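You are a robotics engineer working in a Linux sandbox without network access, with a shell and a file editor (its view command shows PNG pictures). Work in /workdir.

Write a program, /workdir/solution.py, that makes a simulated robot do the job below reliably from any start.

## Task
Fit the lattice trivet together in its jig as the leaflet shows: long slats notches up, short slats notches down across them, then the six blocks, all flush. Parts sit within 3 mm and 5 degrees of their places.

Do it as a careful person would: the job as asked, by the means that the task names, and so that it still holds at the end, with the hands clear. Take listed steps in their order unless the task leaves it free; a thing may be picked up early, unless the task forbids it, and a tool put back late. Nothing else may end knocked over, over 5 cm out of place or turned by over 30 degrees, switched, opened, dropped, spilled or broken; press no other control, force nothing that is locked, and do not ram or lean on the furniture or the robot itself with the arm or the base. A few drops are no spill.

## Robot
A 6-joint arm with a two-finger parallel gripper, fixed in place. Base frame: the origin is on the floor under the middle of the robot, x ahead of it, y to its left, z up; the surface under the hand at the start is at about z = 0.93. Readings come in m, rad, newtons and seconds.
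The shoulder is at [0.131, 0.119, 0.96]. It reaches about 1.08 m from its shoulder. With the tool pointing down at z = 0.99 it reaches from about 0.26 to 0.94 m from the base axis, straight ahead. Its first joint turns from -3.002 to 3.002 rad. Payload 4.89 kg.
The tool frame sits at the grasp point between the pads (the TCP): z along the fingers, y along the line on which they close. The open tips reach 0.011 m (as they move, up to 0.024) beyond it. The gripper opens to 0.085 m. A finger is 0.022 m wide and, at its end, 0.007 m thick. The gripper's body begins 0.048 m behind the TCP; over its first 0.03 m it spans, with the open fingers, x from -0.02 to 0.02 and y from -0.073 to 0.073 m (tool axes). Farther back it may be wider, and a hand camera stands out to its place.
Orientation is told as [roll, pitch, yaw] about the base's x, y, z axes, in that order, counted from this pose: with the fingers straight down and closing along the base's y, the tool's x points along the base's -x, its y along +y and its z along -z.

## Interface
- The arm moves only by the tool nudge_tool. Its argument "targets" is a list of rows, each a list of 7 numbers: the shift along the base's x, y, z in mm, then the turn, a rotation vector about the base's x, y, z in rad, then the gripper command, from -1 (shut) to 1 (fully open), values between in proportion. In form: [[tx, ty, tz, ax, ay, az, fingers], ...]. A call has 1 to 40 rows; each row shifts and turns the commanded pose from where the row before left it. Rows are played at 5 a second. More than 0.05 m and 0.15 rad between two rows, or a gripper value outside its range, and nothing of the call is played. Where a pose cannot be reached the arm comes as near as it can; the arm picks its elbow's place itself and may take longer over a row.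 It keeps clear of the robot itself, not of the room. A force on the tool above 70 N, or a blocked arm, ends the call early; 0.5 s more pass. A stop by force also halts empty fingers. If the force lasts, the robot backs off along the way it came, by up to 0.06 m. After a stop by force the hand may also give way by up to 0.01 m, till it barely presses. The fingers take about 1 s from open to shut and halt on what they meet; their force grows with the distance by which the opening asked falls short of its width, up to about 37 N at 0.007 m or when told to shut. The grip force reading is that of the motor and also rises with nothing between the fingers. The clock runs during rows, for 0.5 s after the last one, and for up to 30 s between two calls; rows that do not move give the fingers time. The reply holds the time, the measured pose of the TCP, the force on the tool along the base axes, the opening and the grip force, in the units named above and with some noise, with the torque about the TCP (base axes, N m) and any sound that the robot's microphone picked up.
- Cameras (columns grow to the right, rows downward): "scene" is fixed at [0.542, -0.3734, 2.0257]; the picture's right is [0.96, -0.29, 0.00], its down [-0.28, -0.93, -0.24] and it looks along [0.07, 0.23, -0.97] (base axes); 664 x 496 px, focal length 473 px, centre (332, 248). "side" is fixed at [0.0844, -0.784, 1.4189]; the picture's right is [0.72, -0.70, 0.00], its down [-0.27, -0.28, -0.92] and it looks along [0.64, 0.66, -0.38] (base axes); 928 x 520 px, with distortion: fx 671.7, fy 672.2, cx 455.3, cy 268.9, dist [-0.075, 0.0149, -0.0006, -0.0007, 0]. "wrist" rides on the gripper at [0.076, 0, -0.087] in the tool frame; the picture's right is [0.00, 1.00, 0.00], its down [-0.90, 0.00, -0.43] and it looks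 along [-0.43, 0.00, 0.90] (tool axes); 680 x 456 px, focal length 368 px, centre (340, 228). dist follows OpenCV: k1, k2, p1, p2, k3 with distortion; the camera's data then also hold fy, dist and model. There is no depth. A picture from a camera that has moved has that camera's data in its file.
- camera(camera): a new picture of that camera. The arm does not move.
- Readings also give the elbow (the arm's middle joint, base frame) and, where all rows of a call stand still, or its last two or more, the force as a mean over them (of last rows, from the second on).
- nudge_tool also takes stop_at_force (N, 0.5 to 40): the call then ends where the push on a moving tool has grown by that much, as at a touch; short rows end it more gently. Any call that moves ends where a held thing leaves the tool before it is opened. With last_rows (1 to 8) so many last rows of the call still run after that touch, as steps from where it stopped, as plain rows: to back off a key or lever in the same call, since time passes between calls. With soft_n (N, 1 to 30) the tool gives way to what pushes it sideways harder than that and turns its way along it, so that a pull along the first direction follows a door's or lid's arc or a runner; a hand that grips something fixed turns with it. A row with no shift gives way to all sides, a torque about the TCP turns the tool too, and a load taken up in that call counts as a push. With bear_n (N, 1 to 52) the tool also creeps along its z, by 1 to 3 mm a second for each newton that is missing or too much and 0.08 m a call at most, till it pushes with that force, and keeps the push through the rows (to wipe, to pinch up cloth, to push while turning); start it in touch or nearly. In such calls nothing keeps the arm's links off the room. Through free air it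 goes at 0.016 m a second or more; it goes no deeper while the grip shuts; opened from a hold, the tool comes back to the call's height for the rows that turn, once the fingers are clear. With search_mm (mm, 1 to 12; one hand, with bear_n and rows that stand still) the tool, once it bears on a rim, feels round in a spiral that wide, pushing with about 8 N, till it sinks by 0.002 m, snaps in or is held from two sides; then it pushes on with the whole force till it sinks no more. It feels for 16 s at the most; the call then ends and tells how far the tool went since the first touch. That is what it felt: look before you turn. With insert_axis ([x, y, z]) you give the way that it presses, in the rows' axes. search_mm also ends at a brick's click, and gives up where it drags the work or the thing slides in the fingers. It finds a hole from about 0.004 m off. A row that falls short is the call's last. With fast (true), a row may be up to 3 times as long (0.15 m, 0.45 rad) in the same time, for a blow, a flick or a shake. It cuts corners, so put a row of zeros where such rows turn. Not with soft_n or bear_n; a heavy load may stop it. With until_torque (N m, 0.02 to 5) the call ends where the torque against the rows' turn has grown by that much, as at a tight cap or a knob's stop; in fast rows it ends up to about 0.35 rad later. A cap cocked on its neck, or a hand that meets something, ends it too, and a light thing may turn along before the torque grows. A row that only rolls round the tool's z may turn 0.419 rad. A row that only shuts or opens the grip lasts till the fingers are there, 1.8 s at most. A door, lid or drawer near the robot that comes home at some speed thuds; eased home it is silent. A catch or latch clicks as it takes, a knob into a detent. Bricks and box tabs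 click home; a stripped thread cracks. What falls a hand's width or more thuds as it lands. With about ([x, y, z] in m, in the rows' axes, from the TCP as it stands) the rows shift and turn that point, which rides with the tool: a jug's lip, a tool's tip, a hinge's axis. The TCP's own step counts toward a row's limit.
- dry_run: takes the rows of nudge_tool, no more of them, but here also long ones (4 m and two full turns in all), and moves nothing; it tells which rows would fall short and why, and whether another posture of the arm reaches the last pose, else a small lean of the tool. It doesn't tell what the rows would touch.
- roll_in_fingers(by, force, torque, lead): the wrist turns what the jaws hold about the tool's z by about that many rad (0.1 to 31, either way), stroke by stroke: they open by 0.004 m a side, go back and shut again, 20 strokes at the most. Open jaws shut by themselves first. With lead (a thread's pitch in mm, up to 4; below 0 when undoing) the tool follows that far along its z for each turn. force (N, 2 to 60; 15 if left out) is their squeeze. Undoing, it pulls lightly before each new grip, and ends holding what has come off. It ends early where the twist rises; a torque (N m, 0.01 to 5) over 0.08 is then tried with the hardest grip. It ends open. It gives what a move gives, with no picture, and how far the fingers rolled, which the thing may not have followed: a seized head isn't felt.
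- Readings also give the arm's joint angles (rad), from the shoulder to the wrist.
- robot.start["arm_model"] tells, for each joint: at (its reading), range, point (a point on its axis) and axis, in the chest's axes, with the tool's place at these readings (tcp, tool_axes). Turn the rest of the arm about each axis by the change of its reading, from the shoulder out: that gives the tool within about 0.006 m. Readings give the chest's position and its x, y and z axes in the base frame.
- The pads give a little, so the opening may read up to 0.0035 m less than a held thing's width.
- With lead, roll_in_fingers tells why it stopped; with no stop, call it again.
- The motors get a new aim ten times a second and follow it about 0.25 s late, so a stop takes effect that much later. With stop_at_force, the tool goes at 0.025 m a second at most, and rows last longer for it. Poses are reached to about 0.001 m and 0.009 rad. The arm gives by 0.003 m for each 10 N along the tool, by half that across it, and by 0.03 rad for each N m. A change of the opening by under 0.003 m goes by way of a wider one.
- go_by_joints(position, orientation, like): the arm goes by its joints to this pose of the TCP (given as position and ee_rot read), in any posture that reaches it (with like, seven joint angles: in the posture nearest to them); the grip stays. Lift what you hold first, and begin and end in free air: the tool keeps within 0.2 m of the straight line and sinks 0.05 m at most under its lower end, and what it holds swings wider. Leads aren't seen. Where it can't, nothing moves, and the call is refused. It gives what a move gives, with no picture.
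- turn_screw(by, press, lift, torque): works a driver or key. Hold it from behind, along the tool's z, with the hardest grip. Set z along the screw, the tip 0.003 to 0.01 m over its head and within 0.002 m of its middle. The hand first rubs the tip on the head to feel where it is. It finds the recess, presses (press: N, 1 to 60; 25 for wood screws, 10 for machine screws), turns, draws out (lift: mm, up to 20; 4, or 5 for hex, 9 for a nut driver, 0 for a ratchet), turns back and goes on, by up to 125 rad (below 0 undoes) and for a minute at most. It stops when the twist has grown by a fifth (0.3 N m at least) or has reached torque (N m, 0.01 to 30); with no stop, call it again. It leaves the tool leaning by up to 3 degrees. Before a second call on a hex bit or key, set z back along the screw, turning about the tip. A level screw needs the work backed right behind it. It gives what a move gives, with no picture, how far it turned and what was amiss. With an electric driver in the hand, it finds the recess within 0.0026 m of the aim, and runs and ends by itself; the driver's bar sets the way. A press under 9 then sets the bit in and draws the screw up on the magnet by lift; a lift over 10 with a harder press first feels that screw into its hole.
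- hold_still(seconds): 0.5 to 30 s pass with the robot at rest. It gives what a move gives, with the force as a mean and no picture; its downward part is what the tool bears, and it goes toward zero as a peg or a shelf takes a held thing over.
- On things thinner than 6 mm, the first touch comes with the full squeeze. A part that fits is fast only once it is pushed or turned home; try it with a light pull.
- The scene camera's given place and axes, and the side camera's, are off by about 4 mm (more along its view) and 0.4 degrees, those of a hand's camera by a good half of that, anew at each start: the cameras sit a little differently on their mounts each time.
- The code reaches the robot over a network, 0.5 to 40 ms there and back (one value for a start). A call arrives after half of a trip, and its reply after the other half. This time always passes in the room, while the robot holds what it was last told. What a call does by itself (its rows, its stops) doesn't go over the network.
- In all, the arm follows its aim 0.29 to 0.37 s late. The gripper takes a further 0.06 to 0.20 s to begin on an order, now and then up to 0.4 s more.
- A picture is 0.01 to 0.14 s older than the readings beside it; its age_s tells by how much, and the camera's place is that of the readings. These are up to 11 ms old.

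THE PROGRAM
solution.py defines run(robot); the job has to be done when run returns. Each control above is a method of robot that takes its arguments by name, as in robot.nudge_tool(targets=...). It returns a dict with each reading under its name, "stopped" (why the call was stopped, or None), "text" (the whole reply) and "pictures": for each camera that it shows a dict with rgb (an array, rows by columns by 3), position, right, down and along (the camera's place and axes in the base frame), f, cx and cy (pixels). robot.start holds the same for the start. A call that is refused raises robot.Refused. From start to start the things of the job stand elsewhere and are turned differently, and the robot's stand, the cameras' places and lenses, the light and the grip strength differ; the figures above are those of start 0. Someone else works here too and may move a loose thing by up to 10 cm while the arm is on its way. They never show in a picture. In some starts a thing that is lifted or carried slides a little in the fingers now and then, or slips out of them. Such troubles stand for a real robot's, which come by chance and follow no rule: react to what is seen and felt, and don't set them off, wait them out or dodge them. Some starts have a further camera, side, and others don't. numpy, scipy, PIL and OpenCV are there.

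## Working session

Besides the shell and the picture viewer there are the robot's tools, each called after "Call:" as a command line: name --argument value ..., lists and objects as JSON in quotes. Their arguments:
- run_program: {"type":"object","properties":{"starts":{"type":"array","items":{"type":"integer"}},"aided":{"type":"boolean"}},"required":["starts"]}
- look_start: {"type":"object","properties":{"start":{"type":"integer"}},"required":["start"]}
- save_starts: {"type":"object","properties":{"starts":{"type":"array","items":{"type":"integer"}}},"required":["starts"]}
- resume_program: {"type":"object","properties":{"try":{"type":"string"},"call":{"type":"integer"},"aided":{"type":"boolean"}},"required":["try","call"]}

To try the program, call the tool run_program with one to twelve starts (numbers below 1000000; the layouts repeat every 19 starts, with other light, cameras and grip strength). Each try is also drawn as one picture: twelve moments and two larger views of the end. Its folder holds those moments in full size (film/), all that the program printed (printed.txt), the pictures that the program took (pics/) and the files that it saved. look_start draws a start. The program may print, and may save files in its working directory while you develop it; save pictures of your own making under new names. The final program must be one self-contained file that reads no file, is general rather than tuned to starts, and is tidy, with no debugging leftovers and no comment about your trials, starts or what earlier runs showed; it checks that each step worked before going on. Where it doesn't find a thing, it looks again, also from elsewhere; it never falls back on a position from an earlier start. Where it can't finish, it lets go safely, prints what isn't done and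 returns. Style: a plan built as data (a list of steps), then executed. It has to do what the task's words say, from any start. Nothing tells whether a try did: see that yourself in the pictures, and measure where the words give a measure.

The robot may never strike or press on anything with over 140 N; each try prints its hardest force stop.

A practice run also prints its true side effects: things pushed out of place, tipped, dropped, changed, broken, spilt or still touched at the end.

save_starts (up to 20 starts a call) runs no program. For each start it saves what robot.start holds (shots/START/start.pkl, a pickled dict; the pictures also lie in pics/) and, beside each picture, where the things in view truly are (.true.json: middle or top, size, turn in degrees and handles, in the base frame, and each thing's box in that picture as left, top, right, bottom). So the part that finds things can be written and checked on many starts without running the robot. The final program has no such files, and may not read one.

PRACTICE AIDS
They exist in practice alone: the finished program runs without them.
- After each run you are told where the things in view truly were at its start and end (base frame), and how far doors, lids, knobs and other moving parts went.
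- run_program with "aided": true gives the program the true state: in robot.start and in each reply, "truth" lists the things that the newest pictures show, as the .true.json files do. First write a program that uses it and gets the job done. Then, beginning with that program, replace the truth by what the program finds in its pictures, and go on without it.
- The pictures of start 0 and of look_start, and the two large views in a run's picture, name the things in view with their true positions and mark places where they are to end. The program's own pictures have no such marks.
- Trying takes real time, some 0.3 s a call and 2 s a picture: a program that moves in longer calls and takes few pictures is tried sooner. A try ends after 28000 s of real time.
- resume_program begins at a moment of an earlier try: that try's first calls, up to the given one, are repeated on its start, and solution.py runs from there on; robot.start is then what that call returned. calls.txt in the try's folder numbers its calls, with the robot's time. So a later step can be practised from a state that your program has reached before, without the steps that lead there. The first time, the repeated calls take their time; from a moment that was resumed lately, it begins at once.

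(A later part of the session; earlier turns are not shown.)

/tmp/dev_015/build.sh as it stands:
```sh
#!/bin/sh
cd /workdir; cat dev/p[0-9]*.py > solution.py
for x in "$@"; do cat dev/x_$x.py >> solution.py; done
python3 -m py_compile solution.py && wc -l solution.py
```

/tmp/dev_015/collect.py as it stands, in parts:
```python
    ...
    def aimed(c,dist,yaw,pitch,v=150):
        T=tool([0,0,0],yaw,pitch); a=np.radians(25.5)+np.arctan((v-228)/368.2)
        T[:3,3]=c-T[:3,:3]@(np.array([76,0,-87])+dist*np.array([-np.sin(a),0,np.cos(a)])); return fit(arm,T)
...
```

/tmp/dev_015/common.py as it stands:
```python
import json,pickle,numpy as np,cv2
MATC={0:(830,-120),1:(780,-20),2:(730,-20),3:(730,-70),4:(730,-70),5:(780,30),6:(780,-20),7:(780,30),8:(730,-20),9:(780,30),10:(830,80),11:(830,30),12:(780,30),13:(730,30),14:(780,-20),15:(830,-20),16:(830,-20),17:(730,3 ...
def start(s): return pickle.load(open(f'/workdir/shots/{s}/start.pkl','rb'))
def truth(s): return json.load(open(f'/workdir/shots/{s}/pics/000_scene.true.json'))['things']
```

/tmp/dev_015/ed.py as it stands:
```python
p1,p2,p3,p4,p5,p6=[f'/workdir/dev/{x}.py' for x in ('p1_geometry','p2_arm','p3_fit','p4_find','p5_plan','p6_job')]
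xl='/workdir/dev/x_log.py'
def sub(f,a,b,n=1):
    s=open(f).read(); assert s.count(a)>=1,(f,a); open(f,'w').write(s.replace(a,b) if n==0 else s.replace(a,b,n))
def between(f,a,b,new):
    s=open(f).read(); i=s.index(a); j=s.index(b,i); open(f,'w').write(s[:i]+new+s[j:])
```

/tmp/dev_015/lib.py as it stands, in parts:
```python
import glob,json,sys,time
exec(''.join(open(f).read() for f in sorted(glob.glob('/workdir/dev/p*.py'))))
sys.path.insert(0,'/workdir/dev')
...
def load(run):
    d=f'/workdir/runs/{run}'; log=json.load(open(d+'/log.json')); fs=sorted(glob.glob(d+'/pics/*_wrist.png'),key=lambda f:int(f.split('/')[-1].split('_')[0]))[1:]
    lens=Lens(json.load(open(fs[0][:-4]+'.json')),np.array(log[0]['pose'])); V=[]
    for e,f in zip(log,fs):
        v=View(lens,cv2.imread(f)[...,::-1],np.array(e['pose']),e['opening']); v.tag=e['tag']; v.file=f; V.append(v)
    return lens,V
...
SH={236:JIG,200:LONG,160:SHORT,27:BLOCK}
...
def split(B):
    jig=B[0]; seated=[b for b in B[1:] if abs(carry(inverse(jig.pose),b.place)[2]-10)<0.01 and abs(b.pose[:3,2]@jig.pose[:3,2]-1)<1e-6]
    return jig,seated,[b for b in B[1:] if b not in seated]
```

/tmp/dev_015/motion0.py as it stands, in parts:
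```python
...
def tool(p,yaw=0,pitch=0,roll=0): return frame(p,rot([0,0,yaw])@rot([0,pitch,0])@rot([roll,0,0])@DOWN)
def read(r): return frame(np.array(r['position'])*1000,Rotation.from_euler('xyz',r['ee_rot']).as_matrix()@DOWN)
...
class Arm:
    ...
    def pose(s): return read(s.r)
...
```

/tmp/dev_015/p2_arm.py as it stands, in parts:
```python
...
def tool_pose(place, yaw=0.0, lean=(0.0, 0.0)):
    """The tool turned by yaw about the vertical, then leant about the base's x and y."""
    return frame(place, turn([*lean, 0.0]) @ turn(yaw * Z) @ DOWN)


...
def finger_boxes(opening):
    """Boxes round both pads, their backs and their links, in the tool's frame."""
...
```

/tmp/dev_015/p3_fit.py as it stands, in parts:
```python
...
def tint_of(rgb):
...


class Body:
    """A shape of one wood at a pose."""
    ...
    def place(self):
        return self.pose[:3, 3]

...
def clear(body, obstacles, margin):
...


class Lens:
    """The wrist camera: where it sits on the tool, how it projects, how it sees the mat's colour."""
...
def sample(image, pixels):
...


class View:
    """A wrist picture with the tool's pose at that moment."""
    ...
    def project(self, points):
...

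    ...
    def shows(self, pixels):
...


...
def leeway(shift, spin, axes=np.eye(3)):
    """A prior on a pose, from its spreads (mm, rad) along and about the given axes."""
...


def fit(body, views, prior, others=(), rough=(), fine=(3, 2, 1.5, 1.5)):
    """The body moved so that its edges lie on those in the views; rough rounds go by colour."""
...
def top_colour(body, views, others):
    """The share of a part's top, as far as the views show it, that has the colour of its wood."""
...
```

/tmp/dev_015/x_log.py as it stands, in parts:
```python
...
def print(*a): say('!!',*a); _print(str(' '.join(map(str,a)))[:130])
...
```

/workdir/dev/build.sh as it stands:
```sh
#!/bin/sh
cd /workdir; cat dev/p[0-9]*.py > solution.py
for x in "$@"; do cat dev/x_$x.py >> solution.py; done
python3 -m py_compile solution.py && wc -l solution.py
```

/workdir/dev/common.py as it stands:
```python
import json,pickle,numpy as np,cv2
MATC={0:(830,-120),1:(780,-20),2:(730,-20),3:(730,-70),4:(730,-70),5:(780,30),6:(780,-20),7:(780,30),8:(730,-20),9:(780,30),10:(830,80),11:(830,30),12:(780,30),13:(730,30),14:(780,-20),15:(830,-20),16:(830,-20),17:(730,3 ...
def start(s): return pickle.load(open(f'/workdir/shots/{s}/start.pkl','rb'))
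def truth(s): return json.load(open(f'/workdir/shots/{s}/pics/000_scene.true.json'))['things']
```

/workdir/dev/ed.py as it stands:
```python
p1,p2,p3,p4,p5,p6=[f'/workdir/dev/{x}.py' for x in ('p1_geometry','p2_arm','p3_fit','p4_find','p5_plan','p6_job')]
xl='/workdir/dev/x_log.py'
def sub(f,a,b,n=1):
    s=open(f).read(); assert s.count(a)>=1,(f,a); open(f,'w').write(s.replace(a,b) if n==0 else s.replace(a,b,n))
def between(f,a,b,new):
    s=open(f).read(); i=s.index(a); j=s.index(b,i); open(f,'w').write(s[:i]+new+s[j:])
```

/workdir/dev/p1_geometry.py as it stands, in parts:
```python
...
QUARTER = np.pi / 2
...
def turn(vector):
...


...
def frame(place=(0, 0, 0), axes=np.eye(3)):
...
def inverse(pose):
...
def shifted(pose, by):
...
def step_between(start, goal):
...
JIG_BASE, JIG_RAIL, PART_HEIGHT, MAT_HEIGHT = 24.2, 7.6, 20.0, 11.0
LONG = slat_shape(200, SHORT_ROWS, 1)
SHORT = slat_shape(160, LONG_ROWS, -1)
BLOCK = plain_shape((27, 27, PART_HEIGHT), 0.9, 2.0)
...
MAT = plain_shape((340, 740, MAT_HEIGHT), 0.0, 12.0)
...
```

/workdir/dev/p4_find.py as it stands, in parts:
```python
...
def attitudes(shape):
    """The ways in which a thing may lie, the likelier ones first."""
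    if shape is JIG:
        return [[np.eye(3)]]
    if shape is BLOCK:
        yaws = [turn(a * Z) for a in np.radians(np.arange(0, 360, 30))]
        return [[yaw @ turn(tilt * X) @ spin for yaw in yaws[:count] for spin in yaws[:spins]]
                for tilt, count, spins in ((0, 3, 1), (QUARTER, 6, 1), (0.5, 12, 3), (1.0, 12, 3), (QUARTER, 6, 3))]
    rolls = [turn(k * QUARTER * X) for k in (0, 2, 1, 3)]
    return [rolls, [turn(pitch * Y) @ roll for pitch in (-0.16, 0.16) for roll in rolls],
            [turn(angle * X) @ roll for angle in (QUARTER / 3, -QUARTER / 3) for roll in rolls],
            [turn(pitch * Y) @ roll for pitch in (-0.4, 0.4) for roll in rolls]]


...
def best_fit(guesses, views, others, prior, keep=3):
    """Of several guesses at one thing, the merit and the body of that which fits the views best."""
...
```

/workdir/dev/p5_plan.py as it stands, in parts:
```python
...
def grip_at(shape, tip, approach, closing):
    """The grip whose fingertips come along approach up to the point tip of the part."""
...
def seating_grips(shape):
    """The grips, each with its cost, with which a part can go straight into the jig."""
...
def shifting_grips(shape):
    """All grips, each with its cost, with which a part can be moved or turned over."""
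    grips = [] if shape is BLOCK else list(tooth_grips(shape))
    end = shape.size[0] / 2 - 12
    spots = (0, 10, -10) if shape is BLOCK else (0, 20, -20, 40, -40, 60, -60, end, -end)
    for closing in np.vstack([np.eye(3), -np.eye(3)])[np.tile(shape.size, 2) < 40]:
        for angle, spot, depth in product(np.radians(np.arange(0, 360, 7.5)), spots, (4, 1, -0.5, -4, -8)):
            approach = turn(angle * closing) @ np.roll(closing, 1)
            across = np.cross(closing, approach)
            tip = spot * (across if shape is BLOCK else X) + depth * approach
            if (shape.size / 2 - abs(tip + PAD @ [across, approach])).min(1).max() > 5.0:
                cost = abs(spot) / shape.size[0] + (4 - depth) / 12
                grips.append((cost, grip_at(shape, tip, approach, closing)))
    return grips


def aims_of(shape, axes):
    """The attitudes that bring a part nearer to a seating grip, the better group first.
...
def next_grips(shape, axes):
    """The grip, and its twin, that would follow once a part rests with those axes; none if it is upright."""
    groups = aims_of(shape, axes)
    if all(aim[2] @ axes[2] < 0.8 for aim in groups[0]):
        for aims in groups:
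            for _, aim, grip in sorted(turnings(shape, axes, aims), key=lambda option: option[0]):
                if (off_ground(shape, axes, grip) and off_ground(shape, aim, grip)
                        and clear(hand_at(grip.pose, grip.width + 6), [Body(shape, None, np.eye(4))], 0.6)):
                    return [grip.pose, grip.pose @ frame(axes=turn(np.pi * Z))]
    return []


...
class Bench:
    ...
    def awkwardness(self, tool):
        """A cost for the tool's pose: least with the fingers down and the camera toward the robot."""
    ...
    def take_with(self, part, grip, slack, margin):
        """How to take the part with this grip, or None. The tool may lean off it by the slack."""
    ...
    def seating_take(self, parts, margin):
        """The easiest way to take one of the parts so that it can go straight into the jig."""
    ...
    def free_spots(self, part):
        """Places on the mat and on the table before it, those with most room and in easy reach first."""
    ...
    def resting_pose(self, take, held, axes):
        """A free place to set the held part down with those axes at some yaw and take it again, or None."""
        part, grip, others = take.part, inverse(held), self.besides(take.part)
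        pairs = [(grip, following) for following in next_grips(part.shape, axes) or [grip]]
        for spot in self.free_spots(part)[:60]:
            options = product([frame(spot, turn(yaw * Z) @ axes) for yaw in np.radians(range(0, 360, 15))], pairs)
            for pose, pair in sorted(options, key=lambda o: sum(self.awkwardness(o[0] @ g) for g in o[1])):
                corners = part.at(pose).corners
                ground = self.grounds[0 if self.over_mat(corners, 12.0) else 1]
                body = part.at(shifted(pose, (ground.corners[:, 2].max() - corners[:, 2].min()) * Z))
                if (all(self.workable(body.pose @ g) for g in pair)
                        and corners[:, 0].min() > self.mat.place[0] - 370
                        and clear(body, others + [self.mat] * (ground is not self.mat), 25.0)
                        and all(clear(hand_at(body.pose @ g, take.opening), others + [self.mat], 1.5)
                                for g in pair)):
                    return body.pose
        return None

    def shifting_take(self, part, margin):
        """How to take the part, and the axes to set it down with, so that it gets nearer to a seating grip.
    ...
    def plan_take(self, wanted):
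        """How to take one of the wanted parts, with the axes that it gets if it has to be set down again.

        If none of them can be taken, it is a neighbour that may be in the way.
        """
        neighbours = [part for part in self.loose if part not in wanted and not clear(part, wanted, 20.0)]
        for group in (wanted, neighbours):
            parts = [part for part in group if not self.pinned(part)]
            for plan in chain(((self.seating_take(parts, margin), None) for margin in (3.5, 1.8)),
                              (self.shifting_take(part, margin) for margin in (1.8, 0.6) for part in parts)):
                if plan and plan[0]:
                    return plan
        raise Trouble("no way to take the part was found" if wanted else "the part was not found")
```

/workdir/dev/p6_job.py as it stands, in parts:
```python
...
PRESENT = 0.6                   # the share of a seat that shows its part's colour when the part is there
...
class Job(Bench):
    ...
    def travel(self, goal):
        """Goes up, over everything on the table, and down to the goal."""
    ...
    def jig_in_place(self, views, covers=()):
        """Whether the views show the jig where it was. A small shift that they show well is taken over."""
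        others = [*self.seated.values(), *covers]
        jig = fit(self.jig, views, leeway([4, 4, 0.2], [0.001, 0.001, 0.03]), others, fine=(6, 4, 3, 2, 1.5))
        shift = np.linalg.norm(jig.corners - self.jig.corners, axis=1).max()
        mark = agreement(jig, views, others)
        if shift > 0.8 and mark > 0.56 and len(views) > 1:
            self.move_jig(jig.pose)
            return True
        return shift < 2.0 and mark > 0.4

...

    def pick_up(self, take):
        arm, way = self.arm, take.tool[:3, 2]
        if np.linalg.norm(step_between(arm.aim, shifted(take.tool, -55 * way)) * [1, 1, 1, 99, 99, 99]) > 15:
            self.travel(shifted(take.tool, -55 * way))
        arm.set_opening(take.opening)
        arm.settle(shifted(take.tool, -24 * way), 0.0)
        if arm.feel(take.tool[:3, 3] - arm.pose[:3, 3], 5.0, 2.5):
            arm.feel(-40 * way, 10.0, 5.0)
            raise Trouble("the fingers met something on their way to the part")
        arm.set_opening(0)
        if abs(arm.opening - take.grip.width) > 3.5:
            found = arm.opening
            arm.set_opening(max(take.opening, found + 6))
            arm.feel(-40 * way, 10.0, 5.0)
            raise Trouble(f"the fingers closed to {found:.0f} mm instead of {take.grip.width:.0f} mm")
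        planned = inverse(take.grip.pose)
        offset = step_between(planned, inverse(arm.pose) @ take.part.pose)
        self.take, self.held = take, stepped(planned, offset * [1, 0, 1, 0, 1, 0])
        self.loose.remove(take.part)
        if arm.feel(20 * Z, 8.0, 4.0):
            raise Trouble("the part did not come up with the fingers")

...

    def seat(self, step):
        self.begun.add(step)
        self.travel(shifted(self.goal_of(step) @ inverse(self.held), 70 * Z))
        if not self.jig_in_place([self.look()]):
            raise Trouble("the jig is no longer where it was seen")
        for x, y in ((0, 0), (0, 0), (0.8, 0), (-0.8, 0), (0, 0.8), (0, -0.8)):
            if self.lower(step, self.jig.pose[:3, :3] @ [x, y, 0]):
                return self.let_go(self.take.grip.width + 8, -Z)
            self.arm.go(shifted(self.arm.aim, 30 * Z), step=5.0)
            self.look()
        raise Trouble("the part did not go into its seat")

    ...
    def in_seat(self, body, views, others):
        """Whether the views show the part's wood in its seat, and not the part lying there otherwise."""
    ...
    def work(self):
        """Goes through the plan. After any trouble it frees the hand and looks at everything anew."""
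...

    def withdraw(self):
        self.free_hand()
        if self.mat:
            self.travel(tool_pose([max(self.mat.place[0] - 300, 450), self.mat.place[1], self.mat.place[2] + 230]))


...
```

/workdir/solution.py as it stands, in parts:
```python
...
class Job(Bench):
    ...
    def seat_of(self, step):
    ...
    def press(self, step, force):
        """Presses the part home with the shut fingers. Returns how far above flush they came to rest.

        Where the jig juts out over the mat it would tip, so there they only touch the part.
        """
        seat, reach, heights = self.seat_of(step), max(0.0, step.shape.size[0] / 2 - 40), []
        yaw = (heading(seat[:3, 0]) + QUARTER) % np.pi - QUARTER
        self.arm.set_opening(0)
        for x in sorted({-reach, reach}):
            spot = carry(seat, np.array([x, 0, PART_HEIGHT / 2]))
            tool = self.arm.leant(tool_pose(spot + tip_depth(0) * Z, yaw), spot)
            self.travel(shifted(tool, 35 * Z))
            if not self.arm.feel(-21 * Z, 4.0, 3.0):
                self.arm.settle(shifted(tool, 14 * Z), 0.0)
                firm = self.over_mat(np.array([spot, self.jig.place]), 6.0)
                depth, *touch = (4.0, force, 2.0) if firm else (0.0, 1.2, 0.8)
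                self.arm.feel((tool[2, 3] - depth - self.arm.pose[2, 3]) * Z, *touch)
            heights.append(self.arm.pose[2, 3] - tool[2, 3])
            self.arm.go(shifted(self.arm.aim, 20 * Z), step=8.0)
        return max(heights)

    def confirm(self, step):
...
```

```bash
cd /workdir && grep -n "in_seat\|begun" dev/p6_job.py && grep -h "felt" runs/01[2456]*/dev.txt | awk '{print $2}' | sort -n | uniq -c | awk '{printf "%s:%s ",$2,$1}'; echo; cat > dev/t_c2.py <<'E'
import sys; sys.path.insert(0,'dev')
from lib import *
import re
class J(Job):
    def __init__(s): pass
def views_at(idx,log,fs):
    lens=Lens(json.load(open(fs[0][:-4]+'.json')),np.array(log[0]['pose'])); V=[]
    for i in idx:
        e=log[i]; V.append(View(lens,cv2.imread(fs[i])[...,::-1],np.array(e['pose']),e['opening']))
    lens.mount=np.array(e['mount']); lens.mat_tint=np.array(e['tint'])
    return V,[Body(SH[a],w,np.array(p)) for a,w,p in e['things']],Body(MAT,'mat',np.array(e['mat']))
n=0
for run in sys.argv[1:]:
    d=f'/workdir/runs/{run}'; log=json.load(open(d+'/log.json')); fs=sorted(glob.glob(d+'/pics/*_wrist.png'),key=lambda f:int(f.split('/')[-1].split('_')[0]))[1:]
    marks=[(int(m[5]),m[1],m[2],int(m[3]),int(m[4])) for m in (re.match(r'== (\w+) (\w+)[\w ]* at \((-?\d+), (-?\d+)\) t \d+ pic (\d+)',l) for l in open(d+'/dev.txt')) if m]
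    i=0
    while i<len(log)-1:
        if 'confirm' in log[i]['tag'] and 'confirm' in log[i+1]['tag']:
            _,wood,kind,x,y=[m for m in marks if m[0]<=i][-1]
            shape={'long':LONG,'short':SHORT,'block':BLOCK}[kind]
            V,B,mat=views_at((i,i+1),log,fs); jig,seated,loose=split(B); j=J(); j.mat=mat
            body=Body(shape,wood,jig.pose@frame([x,y,10],turn(QUARTER*(shape is SHORT)*Z))); others=[jig]+seated
            if top_colour(body,V,others)>PRESENT:
                n+=1
                if not j.in_seat(body,V,others): print('rejected',run,i,wood,kind,x,y,log[i-1]['tag'][:8],flush=True)
            i+=1
        i+=1
print(n)
E
(timeout 550 python3 dev/t_c2.py 014_start{19,23,27,31,36,41,43} 016_start{9,11} > /tmp/c1.txt & timeout 550 python3 dev/t_c2.py 016_start{13,14,18,2} 015_start{0,3,4,8} > /tmp/c2.txt; wait); cat /tmp/c1.txt /tmp/c2.txt
```

```text
39:        self.begun = set()                      # steps whose part may have got into its seat
103:                   if self.in_seat(body, facing_views(views, body), self.besides(body))}
277:        self.begun.add(step)
309:    def in_seat(self, body, views, others):
330:        if (not self.in_seat(body, views, [self.jig, *self.seated.values()])
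344:        if step in self.begun and self.confirm(step):
-1.1:1 -1.0:2 -0.9:8 -0.8:10 -0.7:17 -0.6:18 -0.5:25 -0.4:33 -0.3:33 -0.2:41 -0.1:58 -0.0:23 0.0:21 0.1:31 0.2:20 0.3:17 0.4:9 0.5:4 0.6:2 0.7:5 0.8:1 0.9:4 1.0:1 1.1:2 1.3:2 1.7:1 6.6:1 6.9:1 7.0:1 7.1:3 7.3:1 7.4:1 11.2:1 12.3:1 17.3:1 17.4:1 17.8:2 19.7:1 19.8:1 20.1:2 24.1:1 25.2:1 25.6:3 25.7:1 25.8:1 26.0:2 26.1:3 26.2:2 26.5:1 26.7:1 26.9:1 27.1:1 
rejected 016_start9 43 walnut long 0 60 look_at<
rejected 016_start11 165 walnut block -20 0 look_at<
133
rejected 016_start13 172 walnut short 80 0 look_at<
rejected 016_start13 321 padauk block 60 40 look_at<
rejected 015_start0 145 walnut short -80 0 look_at<
rejected 015_start0 388 walnut block 20 0 look_at<
rejected 015_start0 408 walnut block 20 0 look_at<
rejected 015_start0 428 walnut block 20 0 look_at<
rejected 015_start0 448 walnut block 20 0 look_at<
rejected 015_start0 470 walnut block 20 0 look_at<
rejected 015_start0 492 walnut block 20 0 look_at<
rejected 015_start0 512 walnut block 20 0 look_at<
rejected 015_start3 411 walnut block 20 0 look_at<
rejected 015_start4 364 walnut block 20 0 look_at<
130
```

```bash
cd /workdir && cat > /tmp/e.py <<'E'
import sys; sys.path.insert(0,'dev')
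from ed import *
sub(p6,'Returns how far above flush they came to rest.','Returns how far off flush they came to rest.')
sub(p6,'            heights.append(self.arm.pose[2, 3] - tool[2, 3])\n','            misses.append(abs(self.arm.pose[2, 3] - tool[2, 3]))\n')
sub(p6,'seat, reach, heights = self.seat_of(step)','seat, reach, misses = self.seat_of(step)')
sub(p6,'        return max(heights)\n','        return max(misses)\n')
E
python3 /tmp/e.py; dev/build.sh; awk 'length>100 {print FILENAME":"FNR": "length}' dev/p*.py | wc -l; awk 'length>105 {print FILENAME":"FNR": "$0}' dev/p*.py; python3 -m pyflakes solution.py 2>&1 | head; python3 - <<'E'
import ast,re
src=open('/workdir/solution.py').read(); t=ast.parse(src)
names=set()
for n in ast.walk(t):
    if isinstance(n,(ast.FunctionDef,ast.ClassDef)): names.add(n.name)
    if isinstance(n,ast.alias): names.add(n.asname or n.name)
    if isinstance(n,ast.Name) and isinstance(n.ctx,ast.Store): names.add(n.id)
    if isinstance(n,ast.Attribute) and isinstance(n.ctx,ast.Store): names.add(n.attr)
    if isinstance(n,ast.arg): names.add(n.arg)
print([x for x in sorted(names) if len(re.findall(r'\b'+x+r'\b',src))<2])
E
```

```text
1376 solution.py
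67
dev/p2_arm.py:39:     boxes = [*finger_boxes(opening), ((-45, -45, -170), (45, 45, -62)), ((45, -30, -125), (100, 30, -76))]
dev/p4_find.py:71:     tints = np.concatenate([tint_of(sample(view.image, view.project(spots)))[view.shows(view.project(spots))]
dev/p4_find.py:90:                 for tilt, count, spins in ((0, 3, 1), (QUARTER, 6, 1), (0.5, 12, 3), (1.0, 12, 3), (QUARTER, 6, 3))]
dev/p4_find.py:98:     """The body's agreement with the views, marked down if it floats over the others or sinks into one."""
dev/p4_find.py:122:     """Tries the body as it is, then all other ways in which it may lie about there, then near the best."""
dev/p4_find.py:127:     jolts = np.diag(np.r_[6.0, 6.0, 6.0, 10 / np.maximum(*(np.roll(body.shape.size, k) for k in (1, 2)))])
dev/p5_plan.py:5: Grip = namedtuple("Grip", "pose width")         # the tool in the part's frame; the width between the pads
dev/p5_plan.py:43:     return [(0.5 * i + 0.6 * k, grip_at(shape, spot * np.cross(Z, closing) + (10 - depth) * Z, -Z, closing))
dev/p5_plan.py:65:         for angle, spot, depth in product(np.radians(np.arange(0, 360, 7.5)), spots, (4, 1, -0.5, -4, -8)):
dev/p5_plan.py:86:     """The cost, the aim and the grip for each way to take a part with those axes and set it down as aimed."""
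dev/p5_plan.py:102:     """The grip, and its twin, that would follow once a part rests with those axes; none if it is upright."""
dev/p5_plan.py:108:                         and clear(hand_at(grip.pose, grip.width + 6), [Body(shape, None, np.eye(4))], 0.6)):
dev/p5_plan.py:150:         """Whether the arm gets there, with its wrist well off the table and, when leant, over the mat."""
dev/p5_plan.py:174:                    for part in parts if part.pose[2, 2] > 0.8 for cost, grip in seating_grips(part.shape)]
dev/p5_plan.py:176:         return next(filter(None, (self.take_with(part, grip, 0.09, margin) for _, part, grip in options)), None)
dev/p5_plan.py:190:         """A free place to set the held part down with those axes at some yaw and take it again, or None."""
dev/p5_plan.py:194:             options = product([frame(spot, turn(yaw * Z) @ axes) for yaw in np.radians(range(0, 360, 15))], pairs)
dev/p5_plan.py:195:             for pose, pair in sorted(options, key=lambda o: sum(self.awkwardness(o[0] @ g) for g in o[1])):
dev/p5_plan.py:208:         """How to take the part, and the axes to set it down with, so that it gets nearer to a seating grip.
dev/p5_plan.py:229:         """How to take one of the wanted parts, with the axes that it gets if it has to be set down again.
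dev/p5_plan.py:233:         neighbours = [part for part in self.loose if part not in wanted and not clear(part, wanted, 20.0)]
dev/p5_plan.py:237:                               (self.shifting_take(part, margin) for margin in (1.8, 0.6) for part in parts)):
dev/p6_job.py:131:         """Whether the views show the jig where it was. A small shift that they show well is taken over."""
dev/p6_job.py:133:         jig = fit(self.jig, views, leeway([4, 4, 0.2], [0.001, 0.001, 0.03]), others, fine=(6, 4, 3, 2, 1.5))
dev/p6_job.py:147:         """Finds the parts that are still to go in, the larger first, since a piece of one looks like a smaller."""
dev/p6_job.py:174:         if np.linalg.norm(step_between(arm.aim, shifted(take.tool, -55 * way)) * [1, 1, 1, 99, 99, 99]) > 15:
dev/p6_job.py:211:             guesses = [part.at(tool @ pads @ frame([x, 0, z], turn(pitch * Y)) @ inverse(pads) @ self.held)
dev/p6_job.py:227:         """Sets the held part down with the given axes but for the yaw; lacking a place, back as it lay."""
dev/p6_job.py:243:         return self.jig.pose @ frame([step.x, step.y, PART_HEIGHT / 2], turn(QUARTER * (step.shape is SHORT) * Z))
dev/p6_job.py:251:         """Lowers the held part into its seat, as far as the fingers have room. Returns whether it went in."""
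dev/p6_job.py:398:             self.travel(tool_pose([max(self.mat.place[0] - 300, 450), self.mat.place[1], self.mat.place[2] + 230]))
python3.13: No module named pyflakes
['run']
```

```bash
cd /workdir && cp -r dev /tmp/dev_before_tidy && cat > /tmp/e.py <<'E'
import sys; sys.path.insert(0,'dev')
from ed import *
sub(p2,'''    boxes = [*finger_boxes(opening), ((-45, -45, -170), (45, 45, -62)), ((45, -30, -125), (100, 30, -76))]
''','''    body, camera = ((-45, -45, -170), (45, 45, -62)), ((45, -30, -125), (100, 30, -76))
    boxes = [*finger_boxes(opening), body, camera]
''')
sub(p4,'''    tints = np.concatenate([tint_of(sample(view.image, view.project(spots)))[view.shows(view.project(spots))]
                            for view in views])
''','''    pixels = [view.project(spots) for view in views]
    tints = np.concatenate([tint_of(sample(view.image, at))[view.shows(at)]
                            for view, at in zip(views, pixels)])
''')
sub(p4,'''        return [[yaw @ turn(tilt * X) @ spin for yaw in yaws[:count] for spin in yaws[:spins]]
                for tilt, count, spins in ((0, 3, 1), (QUARTER, 6, 1), (0.5, 12, 3), (1.0, 12, 3), (QUARTER, 6, 3))]
''','''        tilts = ((0, 3, 1), (QUARTER, 6, 1), (0.5, 12, 3), (1.0, 12, 3), (QUARTER, 6, 3))
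        return [[yaw @ turn(tilt * X) @ spin for yaw in yaws[:count] for spin in yaws[:spins]]
                for tilt, count, spins in tilts]
''')
sub(p4,"The body's agreement with the views, marked down if it floats over the others or sinks into one.","The body's agreement with the views, marked down if it floats or sinks into another.")
sub(p4,"Tries the body as it is, then all other ways in which it may lie about there, then near the best.","The merit and the body that fit best, of all the ways in which it may lie about there.")
sub(p4,'''    jolts = np.diag(np.r_[6.0, 6.0, 6.0, 10 / np.maximum(*(np.roll(body.shape.size, k) for k in (1, 2)))])
''','''    levers = np.maximum(np.roll(body.shape.size, 1), np.roll(body.shape.size, 2))
    jolts = np.diag(np.r_[6.0, 6.0, 6.0, 10 / levers])
''')
sub(p5,'''Grip = namedtuple("Grip", "pose width")         # the tool in the part's frame; the width between the pads
''','''Grip = namedtuple("Grip", "pose width")         # the tool in the part's frame; the width gripped
''')
sub(p5,'''    return [(0.5 * i + 0.6 * k, grip_at(shape, spot * np.cross(Z, closing) + (10 - depth) * Z, -Z, closing))
            for closing in closings for i, spot in enumerate(spots) for k, depth in enumerate(depths)]
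''','''    for closing, (i, spot), (k, depth) in product(closings, enumerate(spots), enumerate(depths)):
        tip = spot * np.cross(Z, closing) + (PART_HEIGHT / 2 - depth) * Z
        yield 0.5 * i + 0.6 * k, grip_at(shape, tip, -Z, closing)
''')
sub(p5,'''    for closing in np.vstack([np.eye(3), -np.eye(3)])[np.tile(shape.size, 2) < 40]:
        for angle, spot, depth in product(np.radians(np.arange(0, 360, 7.5)), spots, (4, 1, -0.5, -4, -8)):
''','''    angles, depths = np.radians(np.arange(0, 360, 7.5)), (4, 1, -0.5, -4, -8)
    for closing in np.vstack([np.eye(3), -np.eye(3)])[np.tile(shape.size, 2) < 40]:
        for angle, spot, depth in product(angles, spots, depths):
''')
sub(p5,"The cost, the aim and the grip for each way to take a part with those axes and set it down as aimed.","Cost, aim and grip for each way to take a part with those axes and set it down as aimed.")
sub(p5,"The grip, and its twin, that would follow once a part rests with those axes; none if it is upright.","The grip, and its twin, that would follow once a part rests with those axes; none if upright.")
sub(p5,'''    groups = aims_of(shape, axes)
''','''    groups, part = aims_of(shape, axes), Body(shape, None, np.eye(4))
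''')
sub(p5,"[Body(shape, None, np.eye(4))], 0.6)):","[part], 0.6)):")
sub(p5,"Whether the arm gets there, with its wrist well off the table and, when leant, over the mat.","Whether the arm gets there with its wrist well off the table and, if leant, over the mat.")
sub(p5,'''                   for part in parts if part.pose[2, 2] > 0.8 for cost, grip in seating_grips(part.shape)]
''','''                   for part in parts if part.pose[2, 2] > 0.8
                   for cost, grip in seating_grips(part.shape)]
''')
sub(p5,'''        return next(filter(None, (self.take_with(part, grip, 0.09, margin) for _, part, grip in options)), None)
''','''        takes = (self.take_with(part, grip, 0.09, margin) for _, part, grip in options)
        return next(filter(None, takes), None)
''')
sub(p5,"A free place to set the held part down with those axes at some yaw and take it again, or None.","Where the held part can be set down with those axes at some yaw and taken again, or None.")
sub(p5,'''        for spot in self.free_spots(part)[:60]:
            options = product([frame(spot, turn(yaw * Z) @ axes) for yaw in np.radians(range(0, 360, 15))], pairs)
            for pose, pair in sorted(options, key=lambda o: sum(self.awkwardness(o[0] @ g) for g in o[1])):
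''','''        turned = [turn(yaw * Z) @ axes for yaw in np.radians(range(0, 360, 15))]
        for spot in self.free_spots(part)[:60]:
            options = sorted(product([frame(spot, each) for each in turned], pairs),
                             key=lambda option: sum(self.awkwardness(option[0] @ g) for g in option[1]))
            for pose, pair in options:
''')
sub(p5,"How to take the part, and the axes to set it down with, so that it gets nearer to a seating grip.","How to take the part, and the axes to set it down with, to get nearer to a seating grip.")
sub(p5,"How to take one of the wanted parts, with the axes that it gets if it has to be set down again.","How to take one of the wanted parts, and its new axes if it has to be set down again.")
sub(p5,'''        neighbours = [part for part in self.loose if part not in wanted and not clear(part, wanted, 20.0)]
        for group in (wanted, neighbours):
''','''        near = [part for part in self.loose if part not in wanted and not clear(part, wanted, 20.0)]
        for group in (wanted, near):
''')
sub(p5,'''            for plan in chain(((self.seating_take(parts, margin), None) for margin in (3.5, 1.8)),
                              (self.shifting_take(part, margin) for margin in (1.8, 0.6) for part in parts)):
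''','''            seating = ((self.seating_take(parts, margin), None) for margin in (3.5, 1.8))
            shifting = (self.shifting_take(part, margin) for margin in (1.8, 0.6) for part in parts)
            for plan in chain(seating, shifting):
''')
sub(p6,"Whether the views show the jig where it was. A small shift that they show well is taken over.","Whether the views show the jig where it was. A small, well seen shift is taken over.")
sub(p6,'''        others = [*self.seated.values(), *covers]
        jig = fit(self.jig, views, leeway([4, 4, 0.2], [0.001, 0.001, 0.03]), others, fine=(6, 4, 3, 2, 1.5))
''','''        others, prior = [*self.seated.values(), *covers], leeway([4, 4, 0.2], [0.001, 0.001, 0.03])
        jig = fit(self.jig, views, prior, others, fine=(6, 4, 3, 2, 1.5))
''')
sub(p6,"Finds the parts that are still to go in, the larger first, since a piece of one looks like a smaller.","Finds the parts still to go in, the larger first: a piece of one looks like a smaller.")
sub(p6,'''        if np.linalg.norm(step_between(arm.aim, shifted(take.tool, -55 * way)) * [1, 1, 1, 99, 99, 99]) > 15:
            self.travel(shifted(take.tool, -55 * way))
''','''        before = shifted(take.tool, -55 * way)
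        if np.linalg.norm(step_between(arm.aim, before) * np.repeat([1, 100], 3)) > 15:
            self.travel(before)
''')
sub(p6,'''            guesses = [part.at(tool @ pads @ frame([x, 0, z], turn(pitch * Y)) @ inverse(pads) @ self.held)
                       for x, z, pitch in product((0, -6, 6), (0, 5), (0, -0.1, 0.1, -0.25, 0.25))]
            other = best_fit(guesses, [view], (), prior)
''','''            slips = [pads @ frame([x, 0, z], turn(pitch * Y)) @ inverse(pads)
                     for x, z, pitch in product((0, -6, 6), (0, 5), (0, -0.1, 0.1, -0.25, 0.25))]
            other = best_fit([part.at(tool @ slip @ self.held) for slip in slips], [view], (), prior)
''')
sub(p6,"Sets the held part down with the given axes but for the yaw; lacking a place, back as it lay.","Sets the held part down with those axes at some yaw; lacking a place, back as it lay.")
sub(p6,'''        return self.jig.pose @ frame([step.x, step.y, PART_HEIGHT / 2], turn(QUARTER * (step.shape is SHORT) * Z))
''','''        yaw = QUARTER if step.shape is SHORT else 0.0
        return self.jig.pose @ frame([step.x, step.y, PART_HEIGHT / 2], turn(yaw * Z))
''')
sub(p6,"Lowers the held part into its seat, as far as the fingers have room. Returns whether it went in.","Lowers the held part into its seat as far as the fingers have room. Returns whether it did.")
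sub(p6,'''            self.travel(tool_pose([max(self.mat.place[0] - 300, 450), self.mat.place[1], self.mat.place[2] + 230]))
''','''            x, y, z = self.mat.place
            self.travel(tool_pose([max(x - 300, 450), y, z + 230]))
''')
sub(p6,'''    def pick_up(self, take):
''','''    def pick_up(self, take):
        """Grips the part, checks its width between the fingers, and lifts it."""
''')
sub(p6,'''    def seat(self, step):
''','''    def seat(self, step):
        """Carries the held part to its seat and puts it in, trying a little aside where it catches."""
''')
sub(p6,'''    def withdraw(self):
''','''    def withdraw(self):
        """Lets go of anything still held and takes the hand away from the work."""
''')
E
python3 /tmp/e.py; dev/build.sh; awk 'length>105 {print FILENAME":"FNR": "$0}' dev/p*.py; cat dev/t_plan.py; ls /tmp/world*.pkl | head -30
```

```text
1393 solution.py
exec(open('/workdir/dev/lib.py').read())
from common import start
import pickle,os
class R: pass
def world(s):
    f=f'/tmp/world{s}.pkl'
    if not os.path.exists(f):
        lens,V=load(f'007_start{s}'); mat=mat_in_scene(start(s)['pictures']['scene']); lens.mat_tint=mat_tint(mat,V[:12])
        jig=search(JIG,'jig',1,V[:12],[level_grid(mat.place+[-100,-50,25],620,4.)],[],[],0.15)
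        jig=jig[0]; calibrate(lens,[jig],V[:18],[8,6,4,3,2,1.5]); mat=fit_mat(mat,V[:12],[jig]); B=[jig]
        G=[mat,Body(TABLE,'table',mat.pose@frame(-(MAT_HEIGHT+40)/2*Z))]
        for shape,wood,n in ((LONG,'walnut',2),(LONG,'maple',2),(SHORT,'walnut',2),(SHORT,'maple',3),(BLOCK,'padauk',4),(BLOCK,'walnut',2)):
            B+=search(shape,wood,n,V[:18],[level_grid(mat.place+[-100,-50,11],620,3.)],B,G)
        pickle.dump((mat.pose,[(int(b.shape.size[0]),b.wood,b.pose) for b in B]),open(f,'wb'))
    m,B=pickle.load(open(f,'rb')); B=[Body(SH[a],w,p) for a,w,p in B]
    r=R(); r.start=start(s); bench=Bench(Arm(r)); bench.mat=Body(MAT,'mat',m); bench.jig=B[0]; bench.loose=[tidied(b) for b in B[1:]]
    return bench
def show(t): 
    y,l=yaw_and_lean(t); return f'{t[:3,3].astype(int)} yaw {np.degrees(y):.0f} lean {np.degrees(l).astype(int)}'
def trial(b,part):
    i=b.loose.index(part); first=True
    for k in range(5):
        t0=time.time()
        try: t,axes=b.plan_take([part])
        except Trouble: print(nm(part),'   NO WAY',round(time.time()-t0,1)); break
        if axes is None:
            if t.opening-t.grip.width<18: print(nm(part),'tight',t.opening,t.grip.pose[:3,3])
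            break
        if first: print(nm(part)); first=False
        p=b.resting_pose(t,inverse(t.grip.pose),axes)
        print('    take',show(t.tool),'w',t.grip.width,t.opening,t.grip.pose[:3,3].round(),'-> up',p[2,:3],show(p@t.grip.pose),round(time.time()-t0,1))
        part=b.loose[i]=tidied(part.at(p))
if __name__=='__main__':
  for s in map(int,sys.argv[1:]):
    t0=time.time(); b=world(s); print('==',s,len(b.loose),round(time.time()-t0,1))
    for part in list(b.loose): trial(b,part)
/tmp/world0.pkl
/tmp/world1.pkl
/tmp/world10.pkl
/tmp/world11.pkl
/tmp/world12.pkl
/tmp/world13.pkl
/tmp/world14.pkl
/tmp/world15.pkl
/tmp/world16.pkl
/tmp/world17.pkl
/tmp/world18.pkl
/tmp/world2.pkl
/tmp/world3.pkl
/tmp/world4.pkl
/tmp/world5.pkl
/tmp/world6.pkl
/tmp/world7.pkl
/tmp/world8.pkl
/tmp/world9.pkl
```

```bash
cd /workdir && sed "s#/workdir/dev/p\*.py#/tmp/dev_before_tidy/p*.py#" dev/lib.py > /tmp/lib_old.py && sed "s#/workdir/dev/lib.py#/tmp/lib_old.py#" dev/t_plan.py > /tmp/t_plan_old.py && (timeout 500 python3 /tmp/t_plan_old.py 0 2 11 18 > /tmp/o1.txt & timeout 500 python3 dev/t_plan.py 0 2 11 18 > /tmp/o2.txt; wait); diff <(sed 's/ [0-9.]*$//' /tmp/o1.txt) <(sed 's/ [0-9.]*$//' /tmp/o2.txt) && echo same; wc -l /tmp/o2.txt; grep -c "NO WAY" /tmp/o2.txt; dev/build.sh log
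```

```text
same
29 /tmp/o2.txt
0
1453 solution.py
```

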